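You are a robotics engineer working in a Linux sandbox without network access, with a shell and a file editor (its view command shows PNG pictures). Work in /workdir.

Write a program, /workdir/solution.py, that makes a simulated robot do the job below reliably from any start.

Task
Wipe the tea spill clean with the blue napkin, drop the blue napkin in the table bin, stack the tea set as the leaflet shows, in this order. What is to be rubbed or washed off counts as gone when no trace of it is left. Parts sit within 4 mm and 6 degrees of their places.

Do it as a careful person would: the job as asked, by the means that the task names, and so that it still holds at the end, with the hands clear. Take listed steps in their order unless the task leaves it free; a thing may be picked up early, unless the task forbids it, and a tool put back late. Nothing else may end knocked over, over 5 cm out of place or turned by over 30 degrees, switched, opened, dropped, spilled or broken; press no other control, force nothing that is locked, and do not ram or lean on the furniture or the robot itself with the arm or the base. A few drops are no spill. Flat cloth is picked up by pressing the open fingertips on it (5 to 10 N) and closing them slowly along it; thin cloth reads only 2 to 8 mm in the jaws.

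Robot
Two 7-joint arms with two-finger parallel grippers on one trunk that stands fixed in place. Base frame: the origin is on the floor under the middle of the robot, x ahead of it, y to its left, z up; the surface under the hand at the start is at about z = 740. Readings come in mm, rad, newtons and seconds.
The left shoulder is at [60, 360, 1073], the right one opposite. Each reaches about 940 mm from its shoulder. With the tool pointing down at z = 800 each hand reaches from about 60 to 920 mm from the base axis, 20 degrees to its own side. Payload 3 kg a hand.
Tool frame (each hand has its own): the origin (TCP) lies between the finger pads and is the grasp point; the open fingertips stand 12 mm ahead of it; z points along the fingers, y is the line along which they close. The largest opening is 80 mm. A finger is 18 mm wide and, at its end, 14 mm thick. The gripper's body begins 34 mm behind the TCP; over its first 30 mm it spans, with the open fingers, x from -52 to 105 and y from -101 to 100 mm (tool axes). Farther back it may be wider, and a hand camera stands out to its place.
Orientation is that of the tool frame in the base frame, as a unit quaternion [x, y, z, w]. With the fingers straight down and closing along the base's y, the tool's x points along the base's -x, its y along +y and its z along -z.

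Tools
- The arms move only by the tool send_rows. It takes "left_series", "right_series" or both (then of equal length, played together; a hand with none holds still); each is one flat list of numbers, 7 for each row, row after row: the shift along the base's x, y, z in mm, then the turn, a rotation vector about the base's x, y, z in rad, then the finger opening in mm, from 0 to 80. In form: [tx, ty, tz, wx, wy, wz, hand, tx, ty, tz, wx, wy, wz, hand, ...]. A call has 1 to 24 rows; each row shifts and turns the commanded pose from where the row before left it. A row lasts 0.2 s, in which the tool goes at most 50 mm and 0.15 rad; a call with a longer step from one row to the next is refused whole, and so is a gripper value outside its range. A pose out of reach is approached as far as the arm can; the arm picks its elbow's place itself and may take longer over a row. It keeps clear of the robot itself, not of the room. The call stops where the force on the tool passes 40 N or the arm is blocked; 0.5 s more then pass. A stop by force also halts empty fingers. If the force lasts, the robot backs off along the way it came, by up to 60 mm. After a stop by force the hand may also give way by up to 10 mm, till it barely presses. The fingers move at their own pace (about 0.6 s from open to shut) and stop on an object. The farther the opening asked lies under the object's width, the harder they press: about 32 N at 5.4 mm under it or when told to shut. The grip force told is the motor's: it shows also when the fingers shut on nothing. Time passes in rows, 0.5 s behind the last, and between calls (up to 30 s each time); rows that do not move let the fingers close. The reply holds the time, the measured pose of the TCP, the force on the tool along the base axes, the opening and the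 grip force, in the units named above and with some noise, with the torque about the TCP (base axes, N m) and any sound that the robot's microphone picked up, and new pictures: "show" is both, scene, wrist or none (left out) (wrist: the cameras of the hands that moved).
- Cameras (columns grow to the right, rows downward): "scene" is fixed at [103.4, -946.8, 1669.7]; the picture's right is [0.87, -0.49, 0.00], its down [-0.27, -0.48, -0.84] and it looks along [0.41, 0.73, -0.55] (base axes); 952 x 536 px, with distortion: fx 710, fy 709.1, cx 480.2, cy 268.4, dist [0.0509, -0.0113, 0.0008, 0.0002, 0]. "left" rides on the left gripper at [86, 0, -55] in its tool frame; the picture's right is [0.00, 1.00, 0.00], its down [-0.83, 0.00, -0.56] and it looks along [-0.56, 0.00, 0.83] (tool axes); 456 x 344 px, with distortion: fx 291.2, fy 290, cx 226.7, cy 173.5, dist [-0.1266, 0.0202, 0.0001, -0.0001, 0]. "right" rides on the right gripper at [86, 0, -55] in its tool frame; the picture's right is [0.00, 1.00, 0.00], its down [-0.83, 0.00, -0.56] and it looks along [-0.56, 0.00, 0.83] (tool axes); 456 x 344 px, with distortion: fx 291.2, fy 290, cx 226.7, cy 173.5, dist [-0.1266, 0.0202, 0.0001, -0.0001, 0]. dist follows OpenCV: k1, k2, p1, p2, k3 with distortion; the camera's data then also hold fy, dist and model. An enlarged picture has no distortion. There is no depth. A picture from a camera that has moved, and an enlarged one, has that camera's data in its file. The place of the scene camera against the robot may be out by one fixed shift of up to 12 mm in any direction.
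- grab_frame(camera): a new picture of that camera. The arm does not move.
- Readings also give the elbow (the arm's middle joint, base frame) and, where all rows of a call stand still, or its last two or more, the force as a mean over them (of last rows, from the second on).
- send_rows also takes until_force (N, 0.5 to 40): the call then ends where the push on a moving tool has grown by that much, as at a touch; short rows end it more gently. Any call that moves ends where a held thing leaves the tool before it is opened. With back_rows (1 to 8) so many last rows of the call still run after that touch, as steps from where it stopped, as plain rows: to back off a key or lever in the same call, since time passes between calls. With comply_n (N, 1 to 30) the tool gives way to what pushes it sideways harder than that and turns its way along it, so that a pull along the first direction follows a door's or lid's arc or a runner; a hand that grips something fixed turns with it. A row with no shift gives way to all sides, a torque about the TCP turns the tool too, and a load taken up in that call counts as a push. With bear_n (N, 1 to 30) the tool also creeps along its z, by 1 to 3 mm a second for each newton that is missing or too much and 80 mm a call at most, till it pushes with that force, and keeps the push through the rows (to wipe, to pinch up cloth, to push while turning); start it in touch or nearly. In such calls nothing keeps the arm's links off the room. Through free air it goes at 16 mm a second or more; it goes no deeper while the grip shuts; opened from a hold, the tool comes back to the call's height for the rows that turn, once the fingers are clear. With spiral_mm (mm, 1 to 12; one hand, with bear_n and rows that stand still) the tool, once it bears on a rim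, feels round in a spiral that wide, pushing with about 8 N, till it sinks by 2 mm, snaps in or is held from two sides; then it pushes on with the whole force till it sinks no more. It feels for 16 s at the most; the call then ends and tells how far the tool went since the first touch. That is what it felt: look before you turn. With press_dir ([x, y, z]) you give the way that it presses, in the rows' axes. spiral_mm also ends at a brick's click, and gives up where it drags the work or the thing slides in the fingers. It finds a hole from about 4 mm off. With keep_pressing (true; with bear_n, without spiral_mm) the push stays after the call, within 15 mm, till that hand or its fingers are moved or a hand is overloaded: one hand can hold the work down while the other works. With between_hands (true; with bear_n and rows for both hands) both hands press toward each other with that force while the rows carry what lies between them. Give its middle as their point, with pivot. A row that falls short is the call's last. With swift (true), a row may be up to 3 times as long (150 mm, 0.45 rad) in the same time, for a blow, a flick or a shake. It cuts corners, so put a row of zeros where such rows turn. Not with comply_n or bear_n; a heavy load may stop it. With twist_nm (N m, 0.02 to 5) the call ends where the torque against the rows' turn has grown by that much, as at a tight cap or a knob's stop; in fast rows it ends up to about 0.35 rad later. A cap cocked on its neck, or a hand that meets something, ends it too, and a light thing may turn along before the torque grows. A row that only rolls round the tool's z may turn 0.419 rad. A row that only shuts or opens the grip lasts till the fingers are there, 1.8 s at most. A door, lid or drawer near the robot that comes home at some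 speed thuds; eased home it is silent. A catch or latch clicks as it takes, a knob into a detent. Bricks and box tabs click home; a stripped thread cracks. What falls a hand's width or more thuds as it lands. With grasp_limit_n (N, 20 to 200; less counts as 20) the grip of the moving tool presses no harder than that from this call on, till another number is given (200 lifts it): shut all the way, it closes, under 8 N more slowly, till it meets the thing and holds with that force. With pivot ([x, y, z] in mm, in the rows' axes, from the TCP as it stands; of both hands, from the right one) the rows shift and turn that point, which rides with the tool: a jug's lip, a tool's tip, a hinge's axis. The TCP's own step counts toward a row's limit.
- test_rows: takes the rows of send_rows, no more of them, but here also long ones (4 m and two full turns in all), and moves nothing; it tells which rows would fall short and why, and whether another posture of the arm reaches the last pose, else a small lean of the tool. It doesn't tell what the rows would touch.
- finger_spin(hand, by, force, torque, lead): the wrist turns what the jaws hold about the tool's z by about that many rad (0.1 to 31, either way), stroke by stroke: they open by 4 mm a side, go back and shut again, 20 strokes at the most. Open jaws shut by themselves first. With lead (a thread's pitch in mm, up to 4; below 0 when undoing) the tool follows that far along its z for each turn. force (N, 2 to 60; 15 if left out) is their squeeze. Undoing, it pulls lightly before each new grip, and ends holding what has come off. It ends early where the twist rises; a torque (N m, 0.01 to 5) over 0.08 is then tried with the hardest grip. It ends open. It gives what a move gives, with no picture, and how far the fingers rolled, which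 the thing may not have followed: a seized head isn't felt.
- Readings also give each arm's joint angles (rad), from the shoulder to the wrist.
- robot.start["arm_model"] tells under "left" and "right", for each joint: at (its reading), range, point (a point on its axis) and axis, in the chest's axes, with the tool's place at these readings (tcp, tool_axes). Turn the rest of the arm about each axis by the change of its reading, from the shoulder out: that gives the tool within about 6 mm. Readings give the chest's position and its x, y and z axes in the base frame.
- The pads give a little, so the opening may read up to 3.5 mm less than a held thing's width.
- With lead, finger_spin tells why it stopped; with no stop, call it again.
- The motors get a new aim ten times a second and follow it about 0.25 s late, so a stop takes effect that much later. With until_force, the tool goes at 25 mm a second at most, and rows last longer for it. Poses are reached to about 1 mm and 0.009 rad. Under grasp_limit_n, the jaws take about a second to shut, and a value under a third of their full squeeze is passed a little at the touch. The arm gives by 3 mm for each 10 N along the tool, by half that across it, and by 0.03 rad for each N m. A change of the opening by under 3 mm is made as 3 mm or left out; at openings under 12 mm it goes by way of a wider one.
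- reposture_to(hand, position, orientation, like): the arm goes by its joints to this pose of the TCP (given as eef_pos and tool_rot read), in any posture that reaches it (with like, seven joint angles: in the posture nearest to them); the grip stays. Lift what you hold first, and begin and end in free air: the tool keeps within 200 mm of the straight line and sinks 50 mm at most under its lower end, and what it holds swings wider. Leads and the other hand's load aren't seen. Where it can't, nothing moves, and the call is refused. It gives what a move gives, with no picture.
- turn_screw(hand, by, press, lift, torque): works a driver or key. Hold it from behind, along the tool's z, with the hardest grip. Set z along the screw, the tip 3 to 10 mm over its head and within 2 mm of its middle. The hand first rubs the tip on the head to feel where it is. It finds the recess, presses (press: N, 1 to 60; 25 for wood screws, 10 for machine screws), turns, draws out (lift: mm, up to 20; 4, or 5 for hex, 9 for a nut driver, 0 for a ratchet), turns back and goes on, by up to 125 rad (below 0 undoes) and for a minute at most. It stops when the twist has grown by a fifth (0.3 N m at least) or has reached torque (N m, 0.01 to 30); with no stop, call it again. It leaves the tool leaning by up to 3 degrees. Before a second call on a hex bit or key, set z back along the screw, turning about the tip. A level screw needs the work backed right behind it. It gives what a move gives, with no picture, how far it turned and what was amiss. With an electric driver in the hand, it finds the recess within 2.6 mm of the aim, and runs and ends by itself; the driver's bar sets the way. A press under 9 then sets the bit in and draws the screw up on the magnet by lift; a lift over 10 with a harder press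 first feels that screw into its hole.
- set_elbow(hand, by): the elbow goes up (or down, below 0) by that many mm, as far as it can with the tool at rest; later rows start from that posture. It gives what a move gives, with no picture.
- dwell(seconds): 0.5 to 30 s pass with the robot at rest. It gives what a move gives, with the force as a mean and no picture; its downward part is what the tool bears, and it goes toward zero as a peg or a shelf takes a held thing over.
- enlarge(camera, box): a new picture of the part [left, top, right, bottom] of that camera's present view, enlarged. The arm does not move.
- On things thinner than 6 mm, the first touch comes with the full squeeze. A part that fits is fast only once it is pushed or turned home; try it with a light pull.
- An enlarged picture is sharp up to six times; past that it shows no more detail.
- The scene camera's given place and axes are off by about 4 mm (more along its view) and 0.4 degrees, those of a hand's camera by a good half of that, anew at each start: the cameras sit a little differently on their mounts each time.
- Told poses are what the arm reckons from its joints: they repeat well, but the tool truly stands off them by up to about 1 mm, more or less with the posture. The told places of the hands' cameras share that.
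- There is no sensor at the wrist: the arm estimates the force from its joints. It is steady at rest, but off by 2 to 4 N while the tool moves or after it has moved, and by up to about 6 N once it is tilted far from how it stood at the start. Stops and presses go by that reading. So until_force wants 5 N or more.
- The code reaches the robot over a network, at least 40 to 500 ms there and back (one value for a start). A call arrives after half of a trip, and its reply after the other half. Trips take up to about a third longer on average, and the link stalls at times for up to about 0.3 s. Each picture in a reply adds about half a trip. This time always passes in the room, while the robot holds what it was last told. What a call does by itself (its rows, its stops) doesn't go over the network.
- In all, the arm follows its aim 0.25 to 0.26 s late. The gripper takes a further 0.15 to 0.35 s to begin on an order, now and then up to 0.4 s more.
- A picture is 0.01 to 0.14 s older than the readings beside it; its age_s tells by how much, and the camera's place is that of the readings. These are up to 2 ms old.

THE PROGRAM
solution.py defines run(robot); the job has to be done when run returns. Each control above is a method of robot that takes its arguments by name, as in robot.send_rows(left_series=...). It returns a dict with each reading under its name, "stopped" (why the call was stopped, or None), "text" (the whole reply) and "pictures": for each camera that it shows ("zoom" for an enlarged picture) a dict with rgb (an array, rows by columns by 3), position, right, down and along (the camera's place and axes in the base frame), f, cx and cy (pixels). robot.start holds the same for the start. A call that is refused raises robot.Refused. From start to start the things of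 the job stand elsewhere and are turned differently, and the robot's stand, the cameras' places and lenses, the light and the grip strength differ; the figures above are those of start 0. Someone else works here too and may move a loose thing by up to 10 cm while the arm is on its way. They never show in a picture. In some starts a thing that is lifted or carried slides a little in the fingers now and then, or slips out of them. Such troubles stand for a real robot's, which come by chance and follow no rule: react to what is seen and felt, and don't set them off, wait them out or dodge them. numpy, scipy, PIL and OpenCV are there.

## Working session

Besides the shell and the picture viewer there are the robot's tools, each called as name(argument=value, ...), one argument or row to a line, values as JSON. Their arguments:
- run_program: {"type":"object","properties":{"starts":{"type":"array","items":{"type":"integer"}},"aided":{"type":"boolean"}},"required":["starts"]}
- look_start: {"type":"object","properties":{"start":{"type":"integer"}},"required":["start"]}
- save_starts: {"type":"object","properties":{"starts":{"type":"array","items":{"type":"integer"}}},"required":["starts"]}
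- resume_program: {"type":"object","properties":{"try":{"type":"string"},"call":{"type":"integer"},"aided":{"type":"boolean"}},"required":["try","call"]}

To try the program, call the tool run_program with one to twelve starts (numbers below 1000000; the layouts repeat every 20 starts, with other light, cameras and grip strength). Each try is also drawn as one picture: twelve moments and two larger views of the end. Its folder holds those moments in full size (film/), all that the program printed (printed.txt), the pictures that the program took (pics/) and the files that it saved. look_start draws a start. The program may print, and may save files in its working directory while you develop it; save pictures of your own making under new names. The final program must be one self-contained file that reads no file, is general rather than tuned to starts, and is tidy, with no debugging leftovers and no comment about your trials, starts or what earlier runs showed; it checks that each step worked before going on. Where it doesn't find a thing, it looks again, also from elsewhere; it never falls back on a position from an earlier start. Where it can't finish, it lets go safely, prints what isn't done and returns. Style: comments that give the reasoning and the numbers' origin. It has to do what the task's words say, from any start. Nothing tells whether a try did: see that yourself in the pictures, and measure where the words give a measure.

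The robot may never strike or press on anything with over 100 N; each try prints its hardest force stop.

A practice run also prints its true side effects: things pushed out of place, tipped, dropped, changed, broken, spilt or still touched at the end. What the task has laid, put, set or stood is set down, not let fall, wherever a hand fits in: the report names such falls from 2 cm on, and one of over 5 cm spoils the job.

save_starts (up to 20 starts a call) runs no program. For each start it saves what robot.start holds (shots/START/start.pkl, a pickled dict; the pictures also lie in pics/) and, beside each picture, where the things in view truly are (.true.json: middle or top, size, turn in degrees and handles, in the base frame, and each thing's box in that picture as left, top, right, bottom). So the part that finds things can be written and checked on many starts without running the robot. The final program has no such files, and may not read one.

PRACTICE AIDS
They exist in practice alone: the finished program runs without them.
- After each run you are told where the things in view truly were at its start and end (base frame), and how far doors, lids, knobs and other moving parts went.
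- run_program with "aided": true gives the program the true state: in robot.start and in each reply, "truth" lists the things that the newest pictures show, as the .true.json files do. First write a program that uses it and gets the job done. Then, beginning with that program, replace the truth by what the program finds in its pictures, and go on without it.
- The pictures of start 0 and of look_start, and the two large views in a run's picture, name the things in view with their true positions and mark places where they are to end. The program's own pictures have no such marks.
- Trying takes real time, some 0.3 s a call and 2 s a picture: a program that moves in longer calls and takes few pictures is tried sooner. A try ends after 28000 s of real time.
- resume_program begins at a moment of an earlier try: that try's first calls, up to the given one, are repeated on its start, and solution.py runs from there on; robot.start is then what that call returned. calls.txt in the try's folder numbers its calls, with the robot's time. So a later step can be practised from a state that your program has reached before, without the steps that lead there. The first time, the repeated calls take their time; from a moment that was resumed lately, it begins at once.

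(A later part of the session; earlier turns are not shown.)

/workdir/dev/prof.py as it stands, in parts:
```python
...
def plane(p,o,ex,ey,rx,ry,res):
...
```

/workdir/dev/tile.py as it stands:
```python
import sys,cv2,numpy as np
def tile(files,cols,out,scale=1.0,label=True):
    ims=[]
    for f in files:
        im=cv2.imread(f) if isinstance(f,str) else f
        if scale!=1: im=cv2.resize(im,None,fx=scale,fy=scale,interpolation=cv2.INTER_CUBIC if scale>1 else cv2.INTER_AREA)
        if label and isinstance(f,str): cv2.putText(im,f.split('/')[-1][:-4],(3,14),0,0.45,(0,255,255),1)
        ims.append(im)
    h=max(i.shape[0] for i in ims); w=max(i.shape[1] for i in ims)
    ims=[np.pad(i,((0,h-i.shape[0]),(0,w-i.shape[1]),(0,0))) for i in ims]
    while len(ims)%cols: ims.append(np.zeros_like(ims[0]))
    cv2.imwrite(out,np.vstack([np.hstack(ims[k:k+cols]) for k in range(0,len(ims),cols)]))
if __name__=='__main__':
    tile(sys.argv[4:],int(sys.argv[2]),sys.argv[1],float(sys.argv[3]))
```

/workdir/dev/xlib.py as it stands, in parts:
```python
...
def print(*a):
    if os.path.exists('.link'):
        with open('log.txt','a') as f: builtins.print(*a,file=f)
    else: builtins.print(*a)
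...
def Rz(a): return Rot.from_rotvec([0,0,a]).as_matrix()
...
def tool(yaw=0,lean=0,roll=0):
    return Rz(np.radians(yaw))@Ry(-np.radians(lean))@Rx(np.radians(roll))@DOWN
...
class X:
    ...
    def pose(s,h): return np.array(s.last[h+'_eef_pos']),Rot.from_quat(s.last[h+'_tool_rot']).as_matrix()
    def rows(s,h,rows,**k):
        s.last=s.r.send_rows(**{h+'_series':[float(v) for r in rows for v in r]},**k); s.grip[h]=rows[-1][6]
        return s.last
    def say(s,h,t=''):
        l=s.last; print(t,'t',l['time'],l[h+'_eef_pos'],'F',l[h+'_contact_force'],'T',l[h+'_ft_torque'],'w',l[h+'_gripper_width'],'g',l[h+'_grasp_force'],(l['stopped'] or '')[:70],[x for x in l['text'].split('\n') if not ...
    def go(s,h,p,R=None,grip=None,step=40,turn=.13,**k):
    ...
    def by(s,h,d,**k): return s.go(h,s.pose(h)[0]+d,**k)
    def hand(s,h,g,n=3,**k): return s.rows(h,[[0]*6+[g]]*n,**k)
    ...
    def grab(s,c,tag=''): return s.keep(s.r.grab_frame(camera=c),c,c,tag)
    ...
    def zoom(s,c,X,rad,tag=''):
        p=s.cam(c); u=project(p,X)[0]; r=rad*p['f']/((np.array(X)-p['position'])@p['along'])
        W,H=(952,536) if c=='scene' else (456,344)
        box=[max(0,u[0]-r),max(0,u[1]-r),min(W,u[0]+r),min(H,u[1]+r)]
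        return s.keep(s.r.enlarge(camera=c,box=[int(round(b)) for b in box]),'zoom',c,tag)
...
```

View /workdir/tmp/a.png

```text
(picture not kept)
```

```bash
cd /workdir; cat > tmp/g.py <<'E'
import sys; sys.path.insert(0,'/workdir/dev')
from prof import *
import glob
S=[pickle.load(open(f,'rb')) for f in sorted(glob.glob('runs/006_start1/shot*.pkl'))][-4:]
ims=[]
for k,p in enumerate(S):
    o=np.array(p['state']['left_eef_pos'])
    ims.append(p['rgb'][...,::-1].copy())
tile(ims,2,'tmp/a.png',0.75)
E
python3 tmp/g.py
cat > solution.py <<'E'
import sys; sys.path.insert(0,'/workdir/dev')
from xlib import *
import time
def u(a): return np.array([np.cos(np.radians(a)),np.sin(np.radians(a)),0])
def carry(x,h,n,g):
    def st(t):
        x.grab(h); x.say(h,t); print('   ',{k:x.T[n].get(k) for k in('centre','yaw','tilt')})
    st('before')
    x.hand(h,g,1); st('shut')
    x.by(h,[0,0,15],step=5); st('lift15')
    p,R=x.pose(h)
    x.go(h,p+[0,0,60],Rz(.5)@R); x.go(h,p+[0,100,60],R); x.go(h,p+[0,0,60],R); x.go(h,p,R); x.hand(h,g,10); st('back')
    x.by(h,[0,0,-20],step=3,until_force=6); st('down')
def pinch(x,h,c,R,z,w=60):
    x.go(h,[c[0],c[1],z+60],R,grip=w); x.go(h,[c[0],c[1],z+22],R)
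    x.by(h,[0,0,-25],step=3,until_force=6); x.say(h,'touch')
    x.rows(h,[[0]*6+[w]]+[[0]*6+[w] for w in np.linspace(w-10,0,6)]+[[0]*7],bear_n=7); x.say(h,'pinch')
    x.by(h,[0,0,70],step=20); x.say(h,'lift'); x.grab(h); print(x.T['blue napkin'])
def run(robot):
    t0=time.time()
    x=X(robot); T=x.T
    k={(789,-254):2,(737,-183):6,(780,-174):4,(757,-323):13,(752,-239):1,(733,-135):5}[tuple(int(v) for v in T['teapot']['centre'][:2])]
    a=T['teapot']['yaw']; c=np.array(T['teapot']['centre'])+3.5*u(a); c[2]=740; h='right'
    if k==2:
        h='left'; c=np.array(T['blue napkin']['centre']); R=tool(16.5,0)
        x.go(h,[c[0],c[1],860],R,grip=80); x.grab(h)
        a=T['tea cup']['yaw']; q=np.array(T['tea cup']['centre'])-18*u(a); q[2]=740
        h='right'; x.go('left',[500,300,1000],R)
        R0=tool(0,0); p=q-38*u(90); x.go(h,p+[0,0,130],R0,grip=24); x.go(h,p+[0,0,90],R0); x.go(h,p+[0,0,66+12-19],R0); x.hand(h,0,1); x.by(h,[0,0,15]); x.by(h,[0,-70,0]); x.by(h,[0,0,-20],step=3,until_force=6); x.hand(h,24,1); x.by(h,[0,0,60]); x.go(h,[450,-350,1000],R0)
        h='left'
        x.go(h,[c[0],c[1],800],R); x.go(h,[c[0],c[1],760],R,step=4,until_force=6); x.say(h,'down'); x.grab(h)
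        x.hand(h,0,1); x.say(h,'shut'); x.grab(h); x.by(h,[0,0,12],step=6); x.by(h,[0,130,0],step=20); x.grab(h); x.by(h,[0,0,-20],step=3,until_force=6); x.say(h,'down')
        x.hand(h,80,1); x.by(h,[0,0,90],step=15); x.grab(h); print(T['blue napkin'],T.get('napkin rest'))
        pinch(x,h,c+[0,130,0],tool(-90+16.5,0),762); print(T.get('napkin rest'))
    if k==4:
        h='left'; c=np.array(T['blue napkin']['centre']); R=tool(-90,0)
        pinch(x,h,c,R,762)
        x.by(h,[0,-120,0]); x.by(h,[0,0,-40]); x.hand(h,60,2); x.by(h,[0,0,70]); x.grab(h); print(T['blue napkin'])
        pinch(x,h,np.array(T['blue napkin']['centre']),R,740,45)
        x.by(h,[0,0,-30]);x.hand(h,60,2); x.by(h,[0,0,70]); x.grab(h); print(T['blue napkin'])
        pinch(x,h,np.array(T['blue napkin']['centre']),tool(-60,0),740,45)
    if k in(6,13,5):
        R={6:tool(0,15),13:tool(0,28),5:tool(170,-22)}[k]; z=R[:,2]
        g=c+[0,0,71]+(13-12)*z
        x.go(h,g+[0,0,70],R,grip=0); x.go(h,g+[0,0,30],R); x.go(h,g,R,step=3,until_force=6); carry(x,h,'teapot',45); x.hand(h,10,1); x.by(h,[0,0,60]); x.grab(h); print(T['teapot'])
    if k==1:
        x.go('left',[560,120,1000],tool(-90,0),grip=0); x.go('right',[560,-130,990],tool(90,56))
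        for yaw,g in ((-90,0),(-90,80),(0,80)):
            x.go('left',[560,120,1000],tool(yaw,0),grip=g); x.hand('left',g,2); x.zoom('right',x.pose('left')[0]+[0,0,20],45); x.zoom('right',x.pose('left')[0]+[0,0,60],130)
    print('real',time.time()-t0)
E
```

```text
(no output)
```

run_program(
  starts=[2,6,4,13,5,1],
  aided=true,
)

```text
start 2: the program ran to its end; ended at 52 s after 31 calls; force stops 0; side effects: blue napkin is still touched; picture: runs/007_start2/film.png
truly, at the start (base frame, mm): blue napkin middle [621.0, 52.0, 759.0], its own corners [[553.0, 87.0, 750.0], [583.0, -14.0, 752.0], [688.0, 18.0, 751.0], [658.0, 118.0, 751.0]], 100% lying open; table bin top [907.0, 181.0, 744.0], turned -7.0 degrees; square trivet middle [776.0, -53.0, 743.0], turned 179.0 degrees; tea cup middle [606.0, -80.0, 773.0], turned -53.0 degrees; teapot middle [789.0, -254.0, 777.0], turned -99.0 degrees; tea strainer middle [612.0, -343.0, 771.0], turned -14.0 degrees; teapot lid middle [669.0, -245.0, 756.0], turned -5.0 degrees
truly, at the end (base frame, mm): blue napkin middle [622.0, 183.0, 837.0], its own corners [[588.0, 191.0, 852.0], [596.0, 175.0, 851.0], [670.0, 174.0, 833.0], [638.0, 207.0, 863.0]], 35% lying open; tea spill middle [630.0, 25.0, 740.0], turned 0.0 degrees; table bin top [907.0, 181.0, 744.0], turned -7.0 degrees; square trivet middle [776.0, -53.0, 743.0], turned 179.0 degrees; tea cup middle [606.0, -151.0, 773.0], turned -53.0 degrees; teapot middle [789.0, -254.0, 777.0], turned -99.0 degrees; tea strainer middle [612.0, -343.0, 771.0], turned -14.0 degrees; teapot lid middle [669.0, -245.0, 756.0], turned -5.0 degrees; napkin rest middle [622.0, 182.0, 751.0], turned -73.0 degrees; table bin middle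 [907.0, 181.0, 790.0], turned -7.0 degrees

start 6: the program ran to its end; ended at 33 s after 19 calls; force stops 0; side effects: none; picture: runs/007_start6/film.png
truly, at the start (base frame, mm): blue napkin middle [645.0, 265.0, 759.0], its own corners [[590.0, 317.0, 750.0], [590.0, 212.0, 752.0], [700.0, 212.0, 751.0], [700.0, 318.0, 751.0]], 100% lying open; tea spill middle [630.0, 125.0, 740.0], turned 0.0 degrees; table bin top [883.0, 277.0, 744.0], turned 6.0 degrees; square trivet middle [782.0, 47.0, 743.0], turned -96.0 degrees; tea cup middle [597.0, 73.0, 773.0], turned -42.0 degrees; teapot middle [737.0, -183.0, 777.0], turned -93.0 degrees; tea strainer middle [598.0, -249.0, 771.0], turned -46.0 degrees; teapot lid middle [605.0, -104.0, 756.0], turned -30.0 degrees
truly, at the end (base frame, mm): blue napkin middle [645.0, 265.0, 759.0], its own corners [[590.0, 317.0, 750.0], [590.0, 212.0, 752.0], [700.0, 212.0, 751.0], [700.0, 318.0, 751.0]], 100% lying open; tea spill middle [630.0, 125.0, 740.0], turned 0.0 degrees; table bin top [883.0, 277.0, 744.0], turned 6.0 degrees; square trivet middle [782.0, 47.0, 743.0], turned -96.0 degrees; tea cup middle [597.0, 73.0, 773.0], turned -42.0 degrees; teapot middle [736.0, -185.0, 777.0], turned -93.0 degrees; tea strainer middle [598.0, -249.0, 771.0], turned -46.0 degrees; teapot lid middle [605.0, -104.0, 756.0], turned -30.0 degrees; leaflet middle [996.0, -73.0, 873.0], turned -89.0 degrees; white caddy lid middle [840.0, -530.0, 747.0], turned 0.0 degrees; green caddy middle [995.0, -470.0, 769.0], turned -70.0 degrees; yellow caddy lid middle [918.0, -530.0, 747.0], turned 0.0 degrees

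start 4: the program ran to its end; ended at 56 s after 27 calls; force stops 0; side effects: blue napkin is still touched; picture: runs/007_start4/film.png
truly, at the start (base frame, mm): blue napkin middle [645.0, 265.0, 759.0], its own corners [[590.0, 317.0, 750.0], [590.0, 212.0, 752.0], [700.0, 212.0, 751.0], [700.0, 318.0, 751.0]], 100% lying open; tea spill middle [630.0, 125.0, 740.0], turned 0.0 degrees; square trivet middle [783.0, 15.0, 743.0], turned -93.0 degrees; tea cup middle [607.0, 18.0, 773.0], turned -55.0 degrees; teapot middle [780.0, -174.0, 777.0], turned -102.0 degrees; tea strainer middle [588.0, -304.0, 771.0], turned 51.0 degrees; teapot lid middle [603.0, -133.0, 756.0], turned -36.0 degrees
truly, at the end (base frame, mm): blue napkin middle [651.0, 136.0, 823.0], its own corners [[610.0, 147.0, 804.0], [656.0, 90.0, 802.0], [694.0, 135.0, 801.0], [653.0, 177.0, 807.0]], 28% lying open; tea spill middle [630.0, 125.0, 740.0], turned 0.0 degrees; square trivet middle [783.0, 15.0, 743.0], turned -93.0 degrees; tea cup middle [607.0, 18.0, 773.0], turned -55.0 degrees; teapot middle [780.0, -174.0, 777.0], turned -102.0 degrees; tea strainer middle [588.0, -304.0, 771.0], turned 51.0 degrees; teapot lid middle [603.0, -133.0, 756.0], turned -36.0 degrees; napkin rest middle [645.0, 265.0, 751.0], turned -90.0 degrees; table bin middle [946.0, 239.0, 790.0], turned -1.0 degrees; leaflet middle [995.0, -111.0, 873.0], turned -87.0 degrees

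start 13: the program ran to its end; ended at 28 s after 19 calls; force stops 0; side effects: none; picture: runs/007_start13/film.png
truly, at the start (base frame, mm): blue napkin middle [615.0, 104.0, 759.0], its own corners [[540.0, 116.0, 750.0], [599.0, 29.0, 752.0], [690.0, 91.0, 751.0], [631.0, 178.0, 751.0]], 100% lying open; table bin top [832.0, 212.0, 744.0], turned -17.0 degrees; square trivet middle [789.0, -3.0, 743.0], turned -92.0 degrees; tea cup middle [614.0, -27.0, 773.0], turned -103.0 degrees; teapot middle [757.0, -323.0, 777.0], turned -80.0 degrees; tea strainer middle [736.0, -140.0, 771.0], turned -162.0 degrees; teapot lid middle [606.0, -193.0, 756.0], turned -26.0 degrees; napkin rest middle [615.0, 104.0, 751.0], turned -56.0 degrees; table bin middle [832.0, 212.0, 790.0], turned -17.0 degrees
truly, at the end (base frame, mm): blue napkin middle [615.0, 104.0, 759.0], its own corners [[540.0, 116.0, 750.0], [599.0, 29.0, 752.0], [690.0, 91.0, 751.0], [631.0, 178.0, 751.0]], 100% lying open; table bin top [832.0, 212.0, 744.0], turned -17.0 degrees; square trivet middle [789.0, -3.0, 743.0], turned -92.0 degrees; tea cup middle [614.0, -27.0, 773.0], turned -103.0 degrees; teapot middle [755.0, -327.0, 777.0], turned -79.0 degrees; tea strainer middle [736.0, -140.0, 771.0], turned -162.0 degrees; teapot lid middle [606.0, -193.0, 756.0], turned -26.0 degrees; leaflet middle [993.0, -174.0, 873.0], turned -90.0 degrees; white caddy lid middle [840.0, -580.0, 747.0], turned 0.0 degrees; green caddy middle [995.0, -520.0, 769.0], turned -70.0 degrees; yellow caddy lid middle [918.0, -580.0, 747.0], turned 0.0 degrees; blue caddy lid middle [840.0, -660.0, 747.0], turned 0.0 degrees; napkin rest middle [615.0, 104.0, 751.0], turned -56.0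 degrees; purple caddy middle [995.0, -600.0, 769.0], turned -70.0 degrees; white caddy middle [1073.0, -520.0, 769.0], turned -90.0 degrees; table bin middle [832.0, 212.0, 790.0], turned -17.0 degrees

start 5: the program ran to its end; ended at 32 s after 19 calls; force stops 0; side effects: none; picture: runs/007_start5/film.png
truly, at the start (base frame, mm): blue napkin middle [645.0, 315.0, 759.0], its own corners [[590.0, 367.0, 750.0], [590.0, 262.0, 752.0], [700.0, 262.0, 751.0], [700.0, 368.0, 751.0]], 100% lying open; tea spill middle [630.0, 175.0, 740.0], turned 0.0 degrees; square trivet middle [803.0, 68.0, 743.0], turned -81.0 degrees; tea cup middle [611.0, 121.0, 773.0], turned -11.0 degrees; teapot middle [733.0, -135.0, 777.0], turned 58.0 degrees; tea strainer middle [583.0, -243.0, 771.0], turned -44.0 degrees; teapot lid middle [581.0, -35.0, 756.0], turned -12.0 degrees
truly, at the end (base frame, mm): blue napkin middle [645.0, 315.0, 759.0], its own corners [[590.0, 367.0, 750.0], [590.0, 262.0, 752.0], [700.0, 262.0, 751.0], [700.0, 368.0, 751.0]], 100% lying open; tea spill middle [630.0, 175.0, 740.0], turned 0.0 degrees; square trivet middle [803.0, 68.0, 743.0], turned -81.0 degrees; tea cup middle [611.0, 121.0, 773.0], turned -11.0 degrees; teapot middle [732.0, -139.0, 777.0], turned 59.0 degrees; tea strainer middle [583.0, -243.0, 771.0], turned -44.0 degrees; teapot lid middle [581.0, -35.0, 756.0], turned -12.0 degrees; leaflet middle [1011.0, -32.0, 873.0], turned -90.0 degrees; green caddy middle [995.0, -420.0, 769.0], turned -70.0 degrees

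start 1: the program ran to its end; ended at 17 s after 14 calls; force stops 0; side effects: none; picture: runs/007_start1/film.png
truly, at the start (base frame, mm): blue napkin middle [645.0, 265.0, 759.0], its own corners [[590.0, 317.0, 750.0], [590.0, 212.0, 752.0], [700.0, 212.0, 751.0], [700.0, 318.0, 751.0]], 100% lying open; tea spill middle [630.0, 125.0, 740.0], turned 0.0 degrees; square trivet middle [780.0, 3.0, 743.0], turned -86.0 degrees; tea cup middle [600.0, 9.0, 773.0], turned -44.0 degrees; teapot middle [752.0, -239.0, 777.0], turned 119.0 degrees; tea strainer middle [594.0, -258.0, 771.0], turned 7.0 degrees; teapot lid middle [609.0, -140.0, 756.0], turned -31.0 degrees
truly, at the end (base frame, mm): blue napkin middle [645.0, 265.0, 759.0], its own corners [[590.0, 317.0, 750.0], [590.0, 212.0, 752.0], [700.0, 212.0, 751.0], [700.0, 318.0, 751.0]], 100% lying open; tea spill middle [630.0, 125.0, 740.0], turned 0.0 degrees; square trivet middle [780.0, 3.0, 743.0], turned -86.0 degrees; tea cup middle [600.0, 9.0, 773.0], turned -44.0 degrees; teapot middle [752.0, -239.0, 777.0], turned 119.0 degrees; tea strainer middle [594.0, -258.0, 771.0], turned 7.0 degrees; teapot lid middle [609.0, -140.0, 756.0], turned -31.0 degrees; table bin middle [900.0, 274.0, 790.0], turned 5.0 degrees
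```

```bash
cd /workdir; for s in 2 4 6 13 5; do echo == $s; grep -v "^{" runs/007_start$s/log.txt | sed 's/ T \[[^]]*\]//' | cut -c1-95; done; cat > tmp/g.py <<'E'
import sys; sys.path.insert(0,'/workdir/dev')
from prof import *
import glob
S=[pickle.load(open(f,'rb')) for f in sorted(glob.glob('runs/007_start1/shot*.pkl'))]
ims=[]
for k,rx,ry,res in ((0,45,(-50,20),.17),(3,110,(-140,20),.4),(5,110,(-140,20),.4)):
    p=S[k]
    o=np.array(p['state']['left_eef_pos'])
    ims.append(plane(p,o,np.array([1.,0,0]),np.array([0,0,-1.]),(-rx,rx),ry,res))
tile(ims,3,'tmp/b.png')
tile(sorted(glob.glob('runs/007_start2/pics/*_left.png'))[-5:]+sorted(glob.glob('runs/007_start4/pics/*_left.png'))[-5:],5,'tmp/c.png',0.72)
a=cv2.imread('tmp/b.png');b=cv2.imread('tmp/c.png');w=min(a.shape[1],b.shape[1]);cv2.imwrite('tmp/a.png',np.vstack([a[:,:w],b[:,:w]]))
E
python3 tmp/g.py
```

```text
== 2
down t 23.6 [621.8, 51.6, 759.3] F [0.3, 1.4, 0.5] w 80.0 g 0.1  
shut t 26.9 [621.8, 51.6, 759.2] F [-0.1, 1.2, 0.4] w 46.8 g 23.0  
down t 32.1 [621.8, 181.8, 758.7] F [-2.2, 1.0, -0.4] w 46.8 g 24.6 stopped in row 6 (left hand
touch t 41.2 [621.4, 182.0, 775.8] F [-0.4, 0.0, 1.5] w 59.8 g 0.0 stopped in row 5 (left hand)
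pinch t 50.0 [621.3, 181.6, 775.7] F [0.3, 1.6, 7.2] w 2.1 g 14.7  
lift t 51.5 [620.7, 182.4, 842.7] F [-0.4, 0.8, -1.5] w 2.1 g 15.1  
real 88.69793224334717
== 4
touch t 6.0 [645.2, 265.3, 775.7] F [1.1, 0.5, 1.9] w 60.0 g 0.0 stopped in row 5 (left hand): 
pinch t 19.4 [645.6, 265.4, 775.5] F [-0.5, 0.2, 8.3] w 2.3 g 7.0  
lift t 20.9 [644.8, 265.6, 841.0] F [-0.5, -1.7, -1.8] w 2.3 g 7.4  
touch t 31.4 [644.4, 142.4, 753.8] F [-0.6, -0.6, 0.7] w 44.9 g 0.0 stopped in row 5 (left hand
pinch t 34.7 [644.7, 142.0, 753.6] F [0.9, 0.3, 6.7] w 2.1 g 21.7  
lift t 36.2 [644.3, 142.5, 818.0] F [-0.7, -2.3, -2.6] w 2.1 g 21.3  
touch t 45.5 [647.4, 138.1, 752.5] F [-2.2, 1.4, 0.1] w 45.3 g 0.1 stopped in row 5 (left hand)
pinch t 53.5 [647.5, 137.8, 752.5] F [-2.7, -0.2, 6.5] w 2.1 g 18.4  
lift t 55.1 [646.6, 138.3, 818.6] F [-1.5, -1.8, -1.8] w 2.1 g 19.3  
real 125.37919807434082
== 6
before t 7.1 [736.4, -186.2, 810.1] F [0.2, 1.6, 1.4] w 0.0 g 20.4  
    {'centre': [737.0, -183.0, 777.0], 'yaw': -93.0, 'tilt': 0}
shut t 13.7 [736.8, -186.4, 811.3] F [0.5, 1.4, 5.5] w 28.1 g 0.0  
    {'centre': [737.0, -184.0, 777.0], 'yaw': -92.0, 'tilt': 0}
lift15 t 15.8 [736.5, -186.4, 823.1] F [1.5, 1.2, -2.7] w 28.1 g 0.1  
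    {'centre': [736.0, -184.0, 789.0], 'yaw': -92.0, 'tilt': 0}
back t 25.7 [736.3, -186.8, 822.5] F [0.5, -0.1, -1.6] w 28.5 g 0.2  
    {'centre': [736.0, -185.0, 788.0], 'yaw': -93.0, 'tilt': 1}
down t 28.7 [737.1, -187.6, 811.6] F [-0.6, 0.9, 1.0] w 28.5 g 0.0 stopped in row 7 (right hand
    {'centre': [737.0, -185.0, 777.0], 'yaw': -93.0, 'tilt': 0}
real 30.096883058547974
== 13
before t 6.4 [758.1, -327.3, 809.4] F [-0.6, -2.3, -1.5] w 0.0 g 28.4  
    {'centre': [757.0, -323.0, 777.0], 'yaw': -80.0, 'tilt': 0}
shut t 12.4 [759.2, -326.9, 813.4] F [2.7, -1.0, 3.9] w 23.2 g 0.0  
    {'centre': [755.0, -325.0, 777.0], 'yaw': -79.0, 'tilt': 1}
lift15 t 14.0 [758.1, -328.1, 823.2] F [-0.1, -0.8, -5.2] w 26.7 g 0.0  
    {'centre': [753.0, -328.0, 786.0], 'yaw': -78.0, 'tilt': 2}
back t 22.5 [758.5, -329.8, 823.2] F [0.5, 0.1, -4.0] w 30.8 g 0.1  
    {'centre': [753.0, -328.0, 786.0], 'yaw': -79.0, 'tilt': 2}
down t 24.7 [758.9, -329.5, 814.9] F [0.9, 0.1, -2.4] w 31.1 g 0.0 stopped in row 6 (right hand
    {'centre': [753.0, -327.0, 778.0], 'yaw': -79.0, 'tilt': 1}
real 27.287402391433716
== 5
before t 9.3 [735.1, -132.1, 809.2] F [1.3, 0.1, 2.2] w 0.0 g 21.3  
    {'centre': [733.0, -135.0, 777.0], 'yaw': 58.0, 'tilt': 0}
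shut t 15.3 [736.0, -131.5, 812.6] F [2.8, -0.2, 6.2] w 28.1 g 0.0  
    {'centre': [733.0, -132.0, 777.0], 'yaw': 57.0, 'tilt': 0}
lift15 t 16.9 [735.4, -132.2, 823.6] F [0.4, 0.6, -2.8] w 28.9 g 0.1  
    {'centre': [732.0, -133.0, 788.0], 'yaw': 56.0, 'tilt': 0}
back t 25.7 [734.9, -132.1, 823.6] F [0.7, -1.1, -2.3] w 29.4 g 0.1  
    {'centre': [731.0, -132.0, 788.0], 'yaw': 56.0, 'tilt': 0}
down t 28.1 [735.4, -131.0, 812.5] F [-0.6, -0.8, 0.6] w 29.7 g 0.0 stopped in row 7 (right han
    {'centre': [732.0, -132.0, 777.0], 'yaw': 56.0, 'tilt': 0}
real 27.436452627182007
```

View /workdir/tmp/a.png

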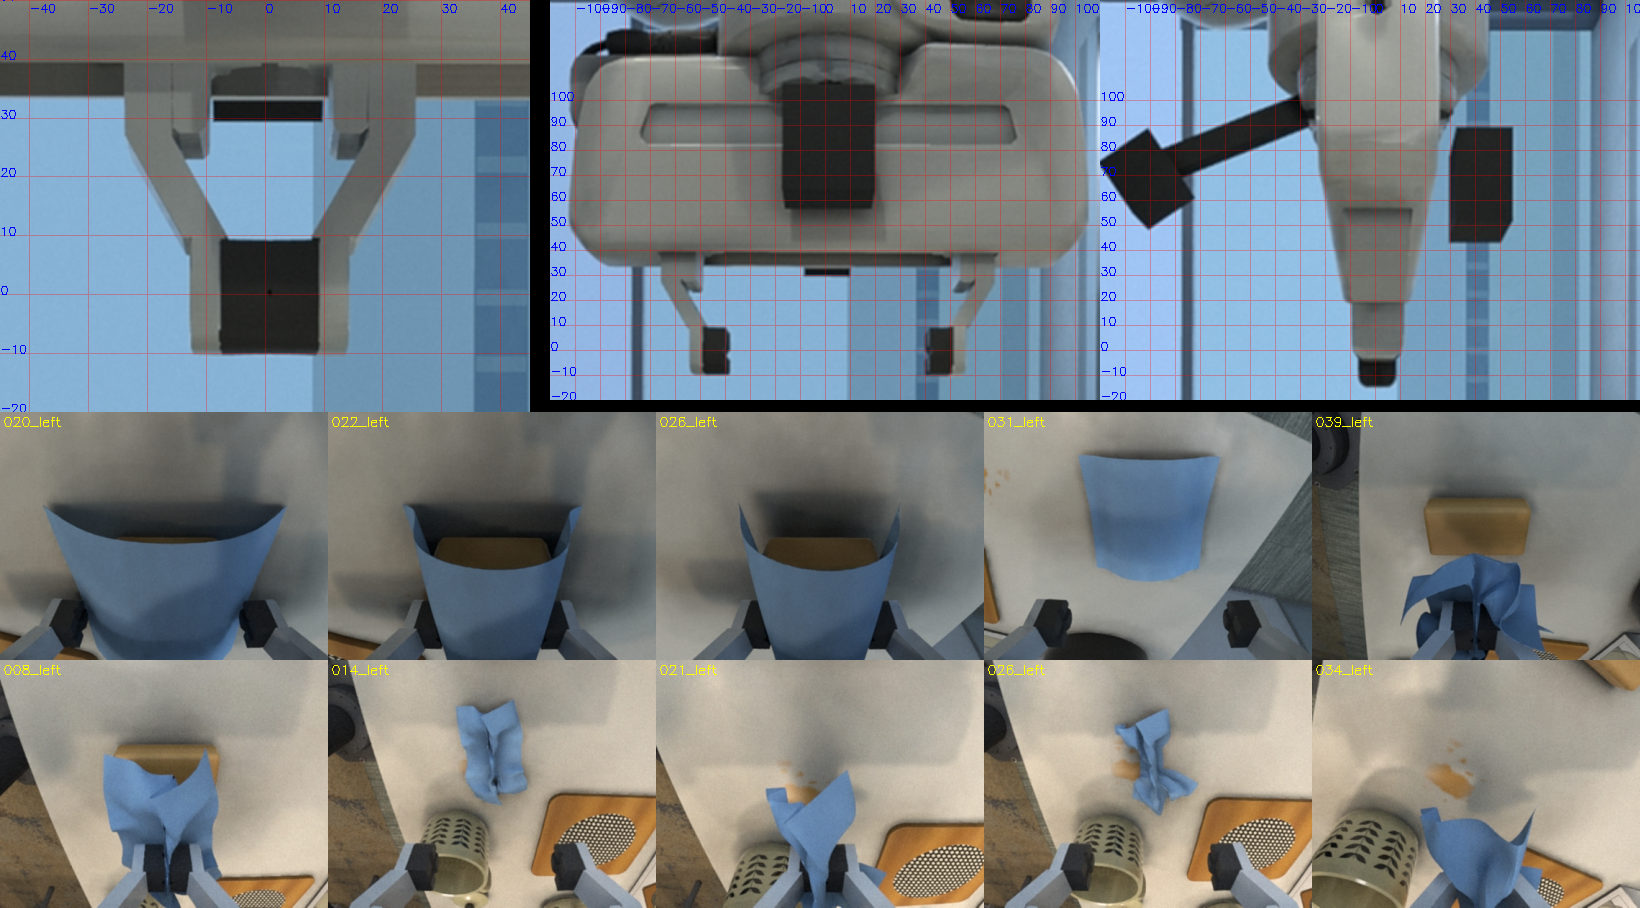

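```bash
cd /workdir
cat > solution.py <<'E'
import sys; sys.path.insert(0,'/workdir/dev')
from xlib import *
def u(a): return np.array([np.cos(np.radians(a)),np.sin(np.radians(a)),0])
def run(robot):
    x=X(robot); T=x.T
    rng=np.random.default_rng(int(T['teapot']['centre'][0]))
    def axis(n):
        c=np.array(T[n]['centre'])+{'tea cup':-18,'teapot':2}.get(n,0)*u(T[n].get('yaw',0)); return c
    x.go('right',[450,-400,1080],tool())
    for h,s in (('left',1),('right',-1)):
        for p,yaw,lean in (((560,300,1080),0,-5),((680,330,1060),45,-10),((650,60,1060),-45,-10)):
            x.go(h,[p[0],s*p[1],p[2]],tool(s*yaw,lean)); x.hand(h,80,1); x.say(h,'survey'); x.grab(h,'survey')
        n='tea cup' if s>0 else 'tea strainer'
        L=[(n,-s*100,0),(n,-s*25,0),(n,s*50,0)]+([('square trivet',-25,15),('blue napkin',-20,0)] if s>0 else [('teapot',rng.uniform(-60,90),0),('teapot',rng.uniform(-30,30),20),('teapot lid',rng.uniform(-60,90),0),('square trivet',30,25)])
        for n,yaw,lean in L:
            c=axis(n); R=tool(yaw,lean); p=c+[0,0,100 if n!='square trivet' else 170]
            x.go(h,p,R); x.hand(h,80,1); x.say(h,n+str(p.round()))
            x.zoom(h,c,{'tea cup':80,'teapot':90,'tea strainer':50,'teapot lid':45,'blue napkin':80,'square trivet':115}[n],n)
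        x.go(h,[450,s*400,1080],tool())
E
```

```text
(no output)
```

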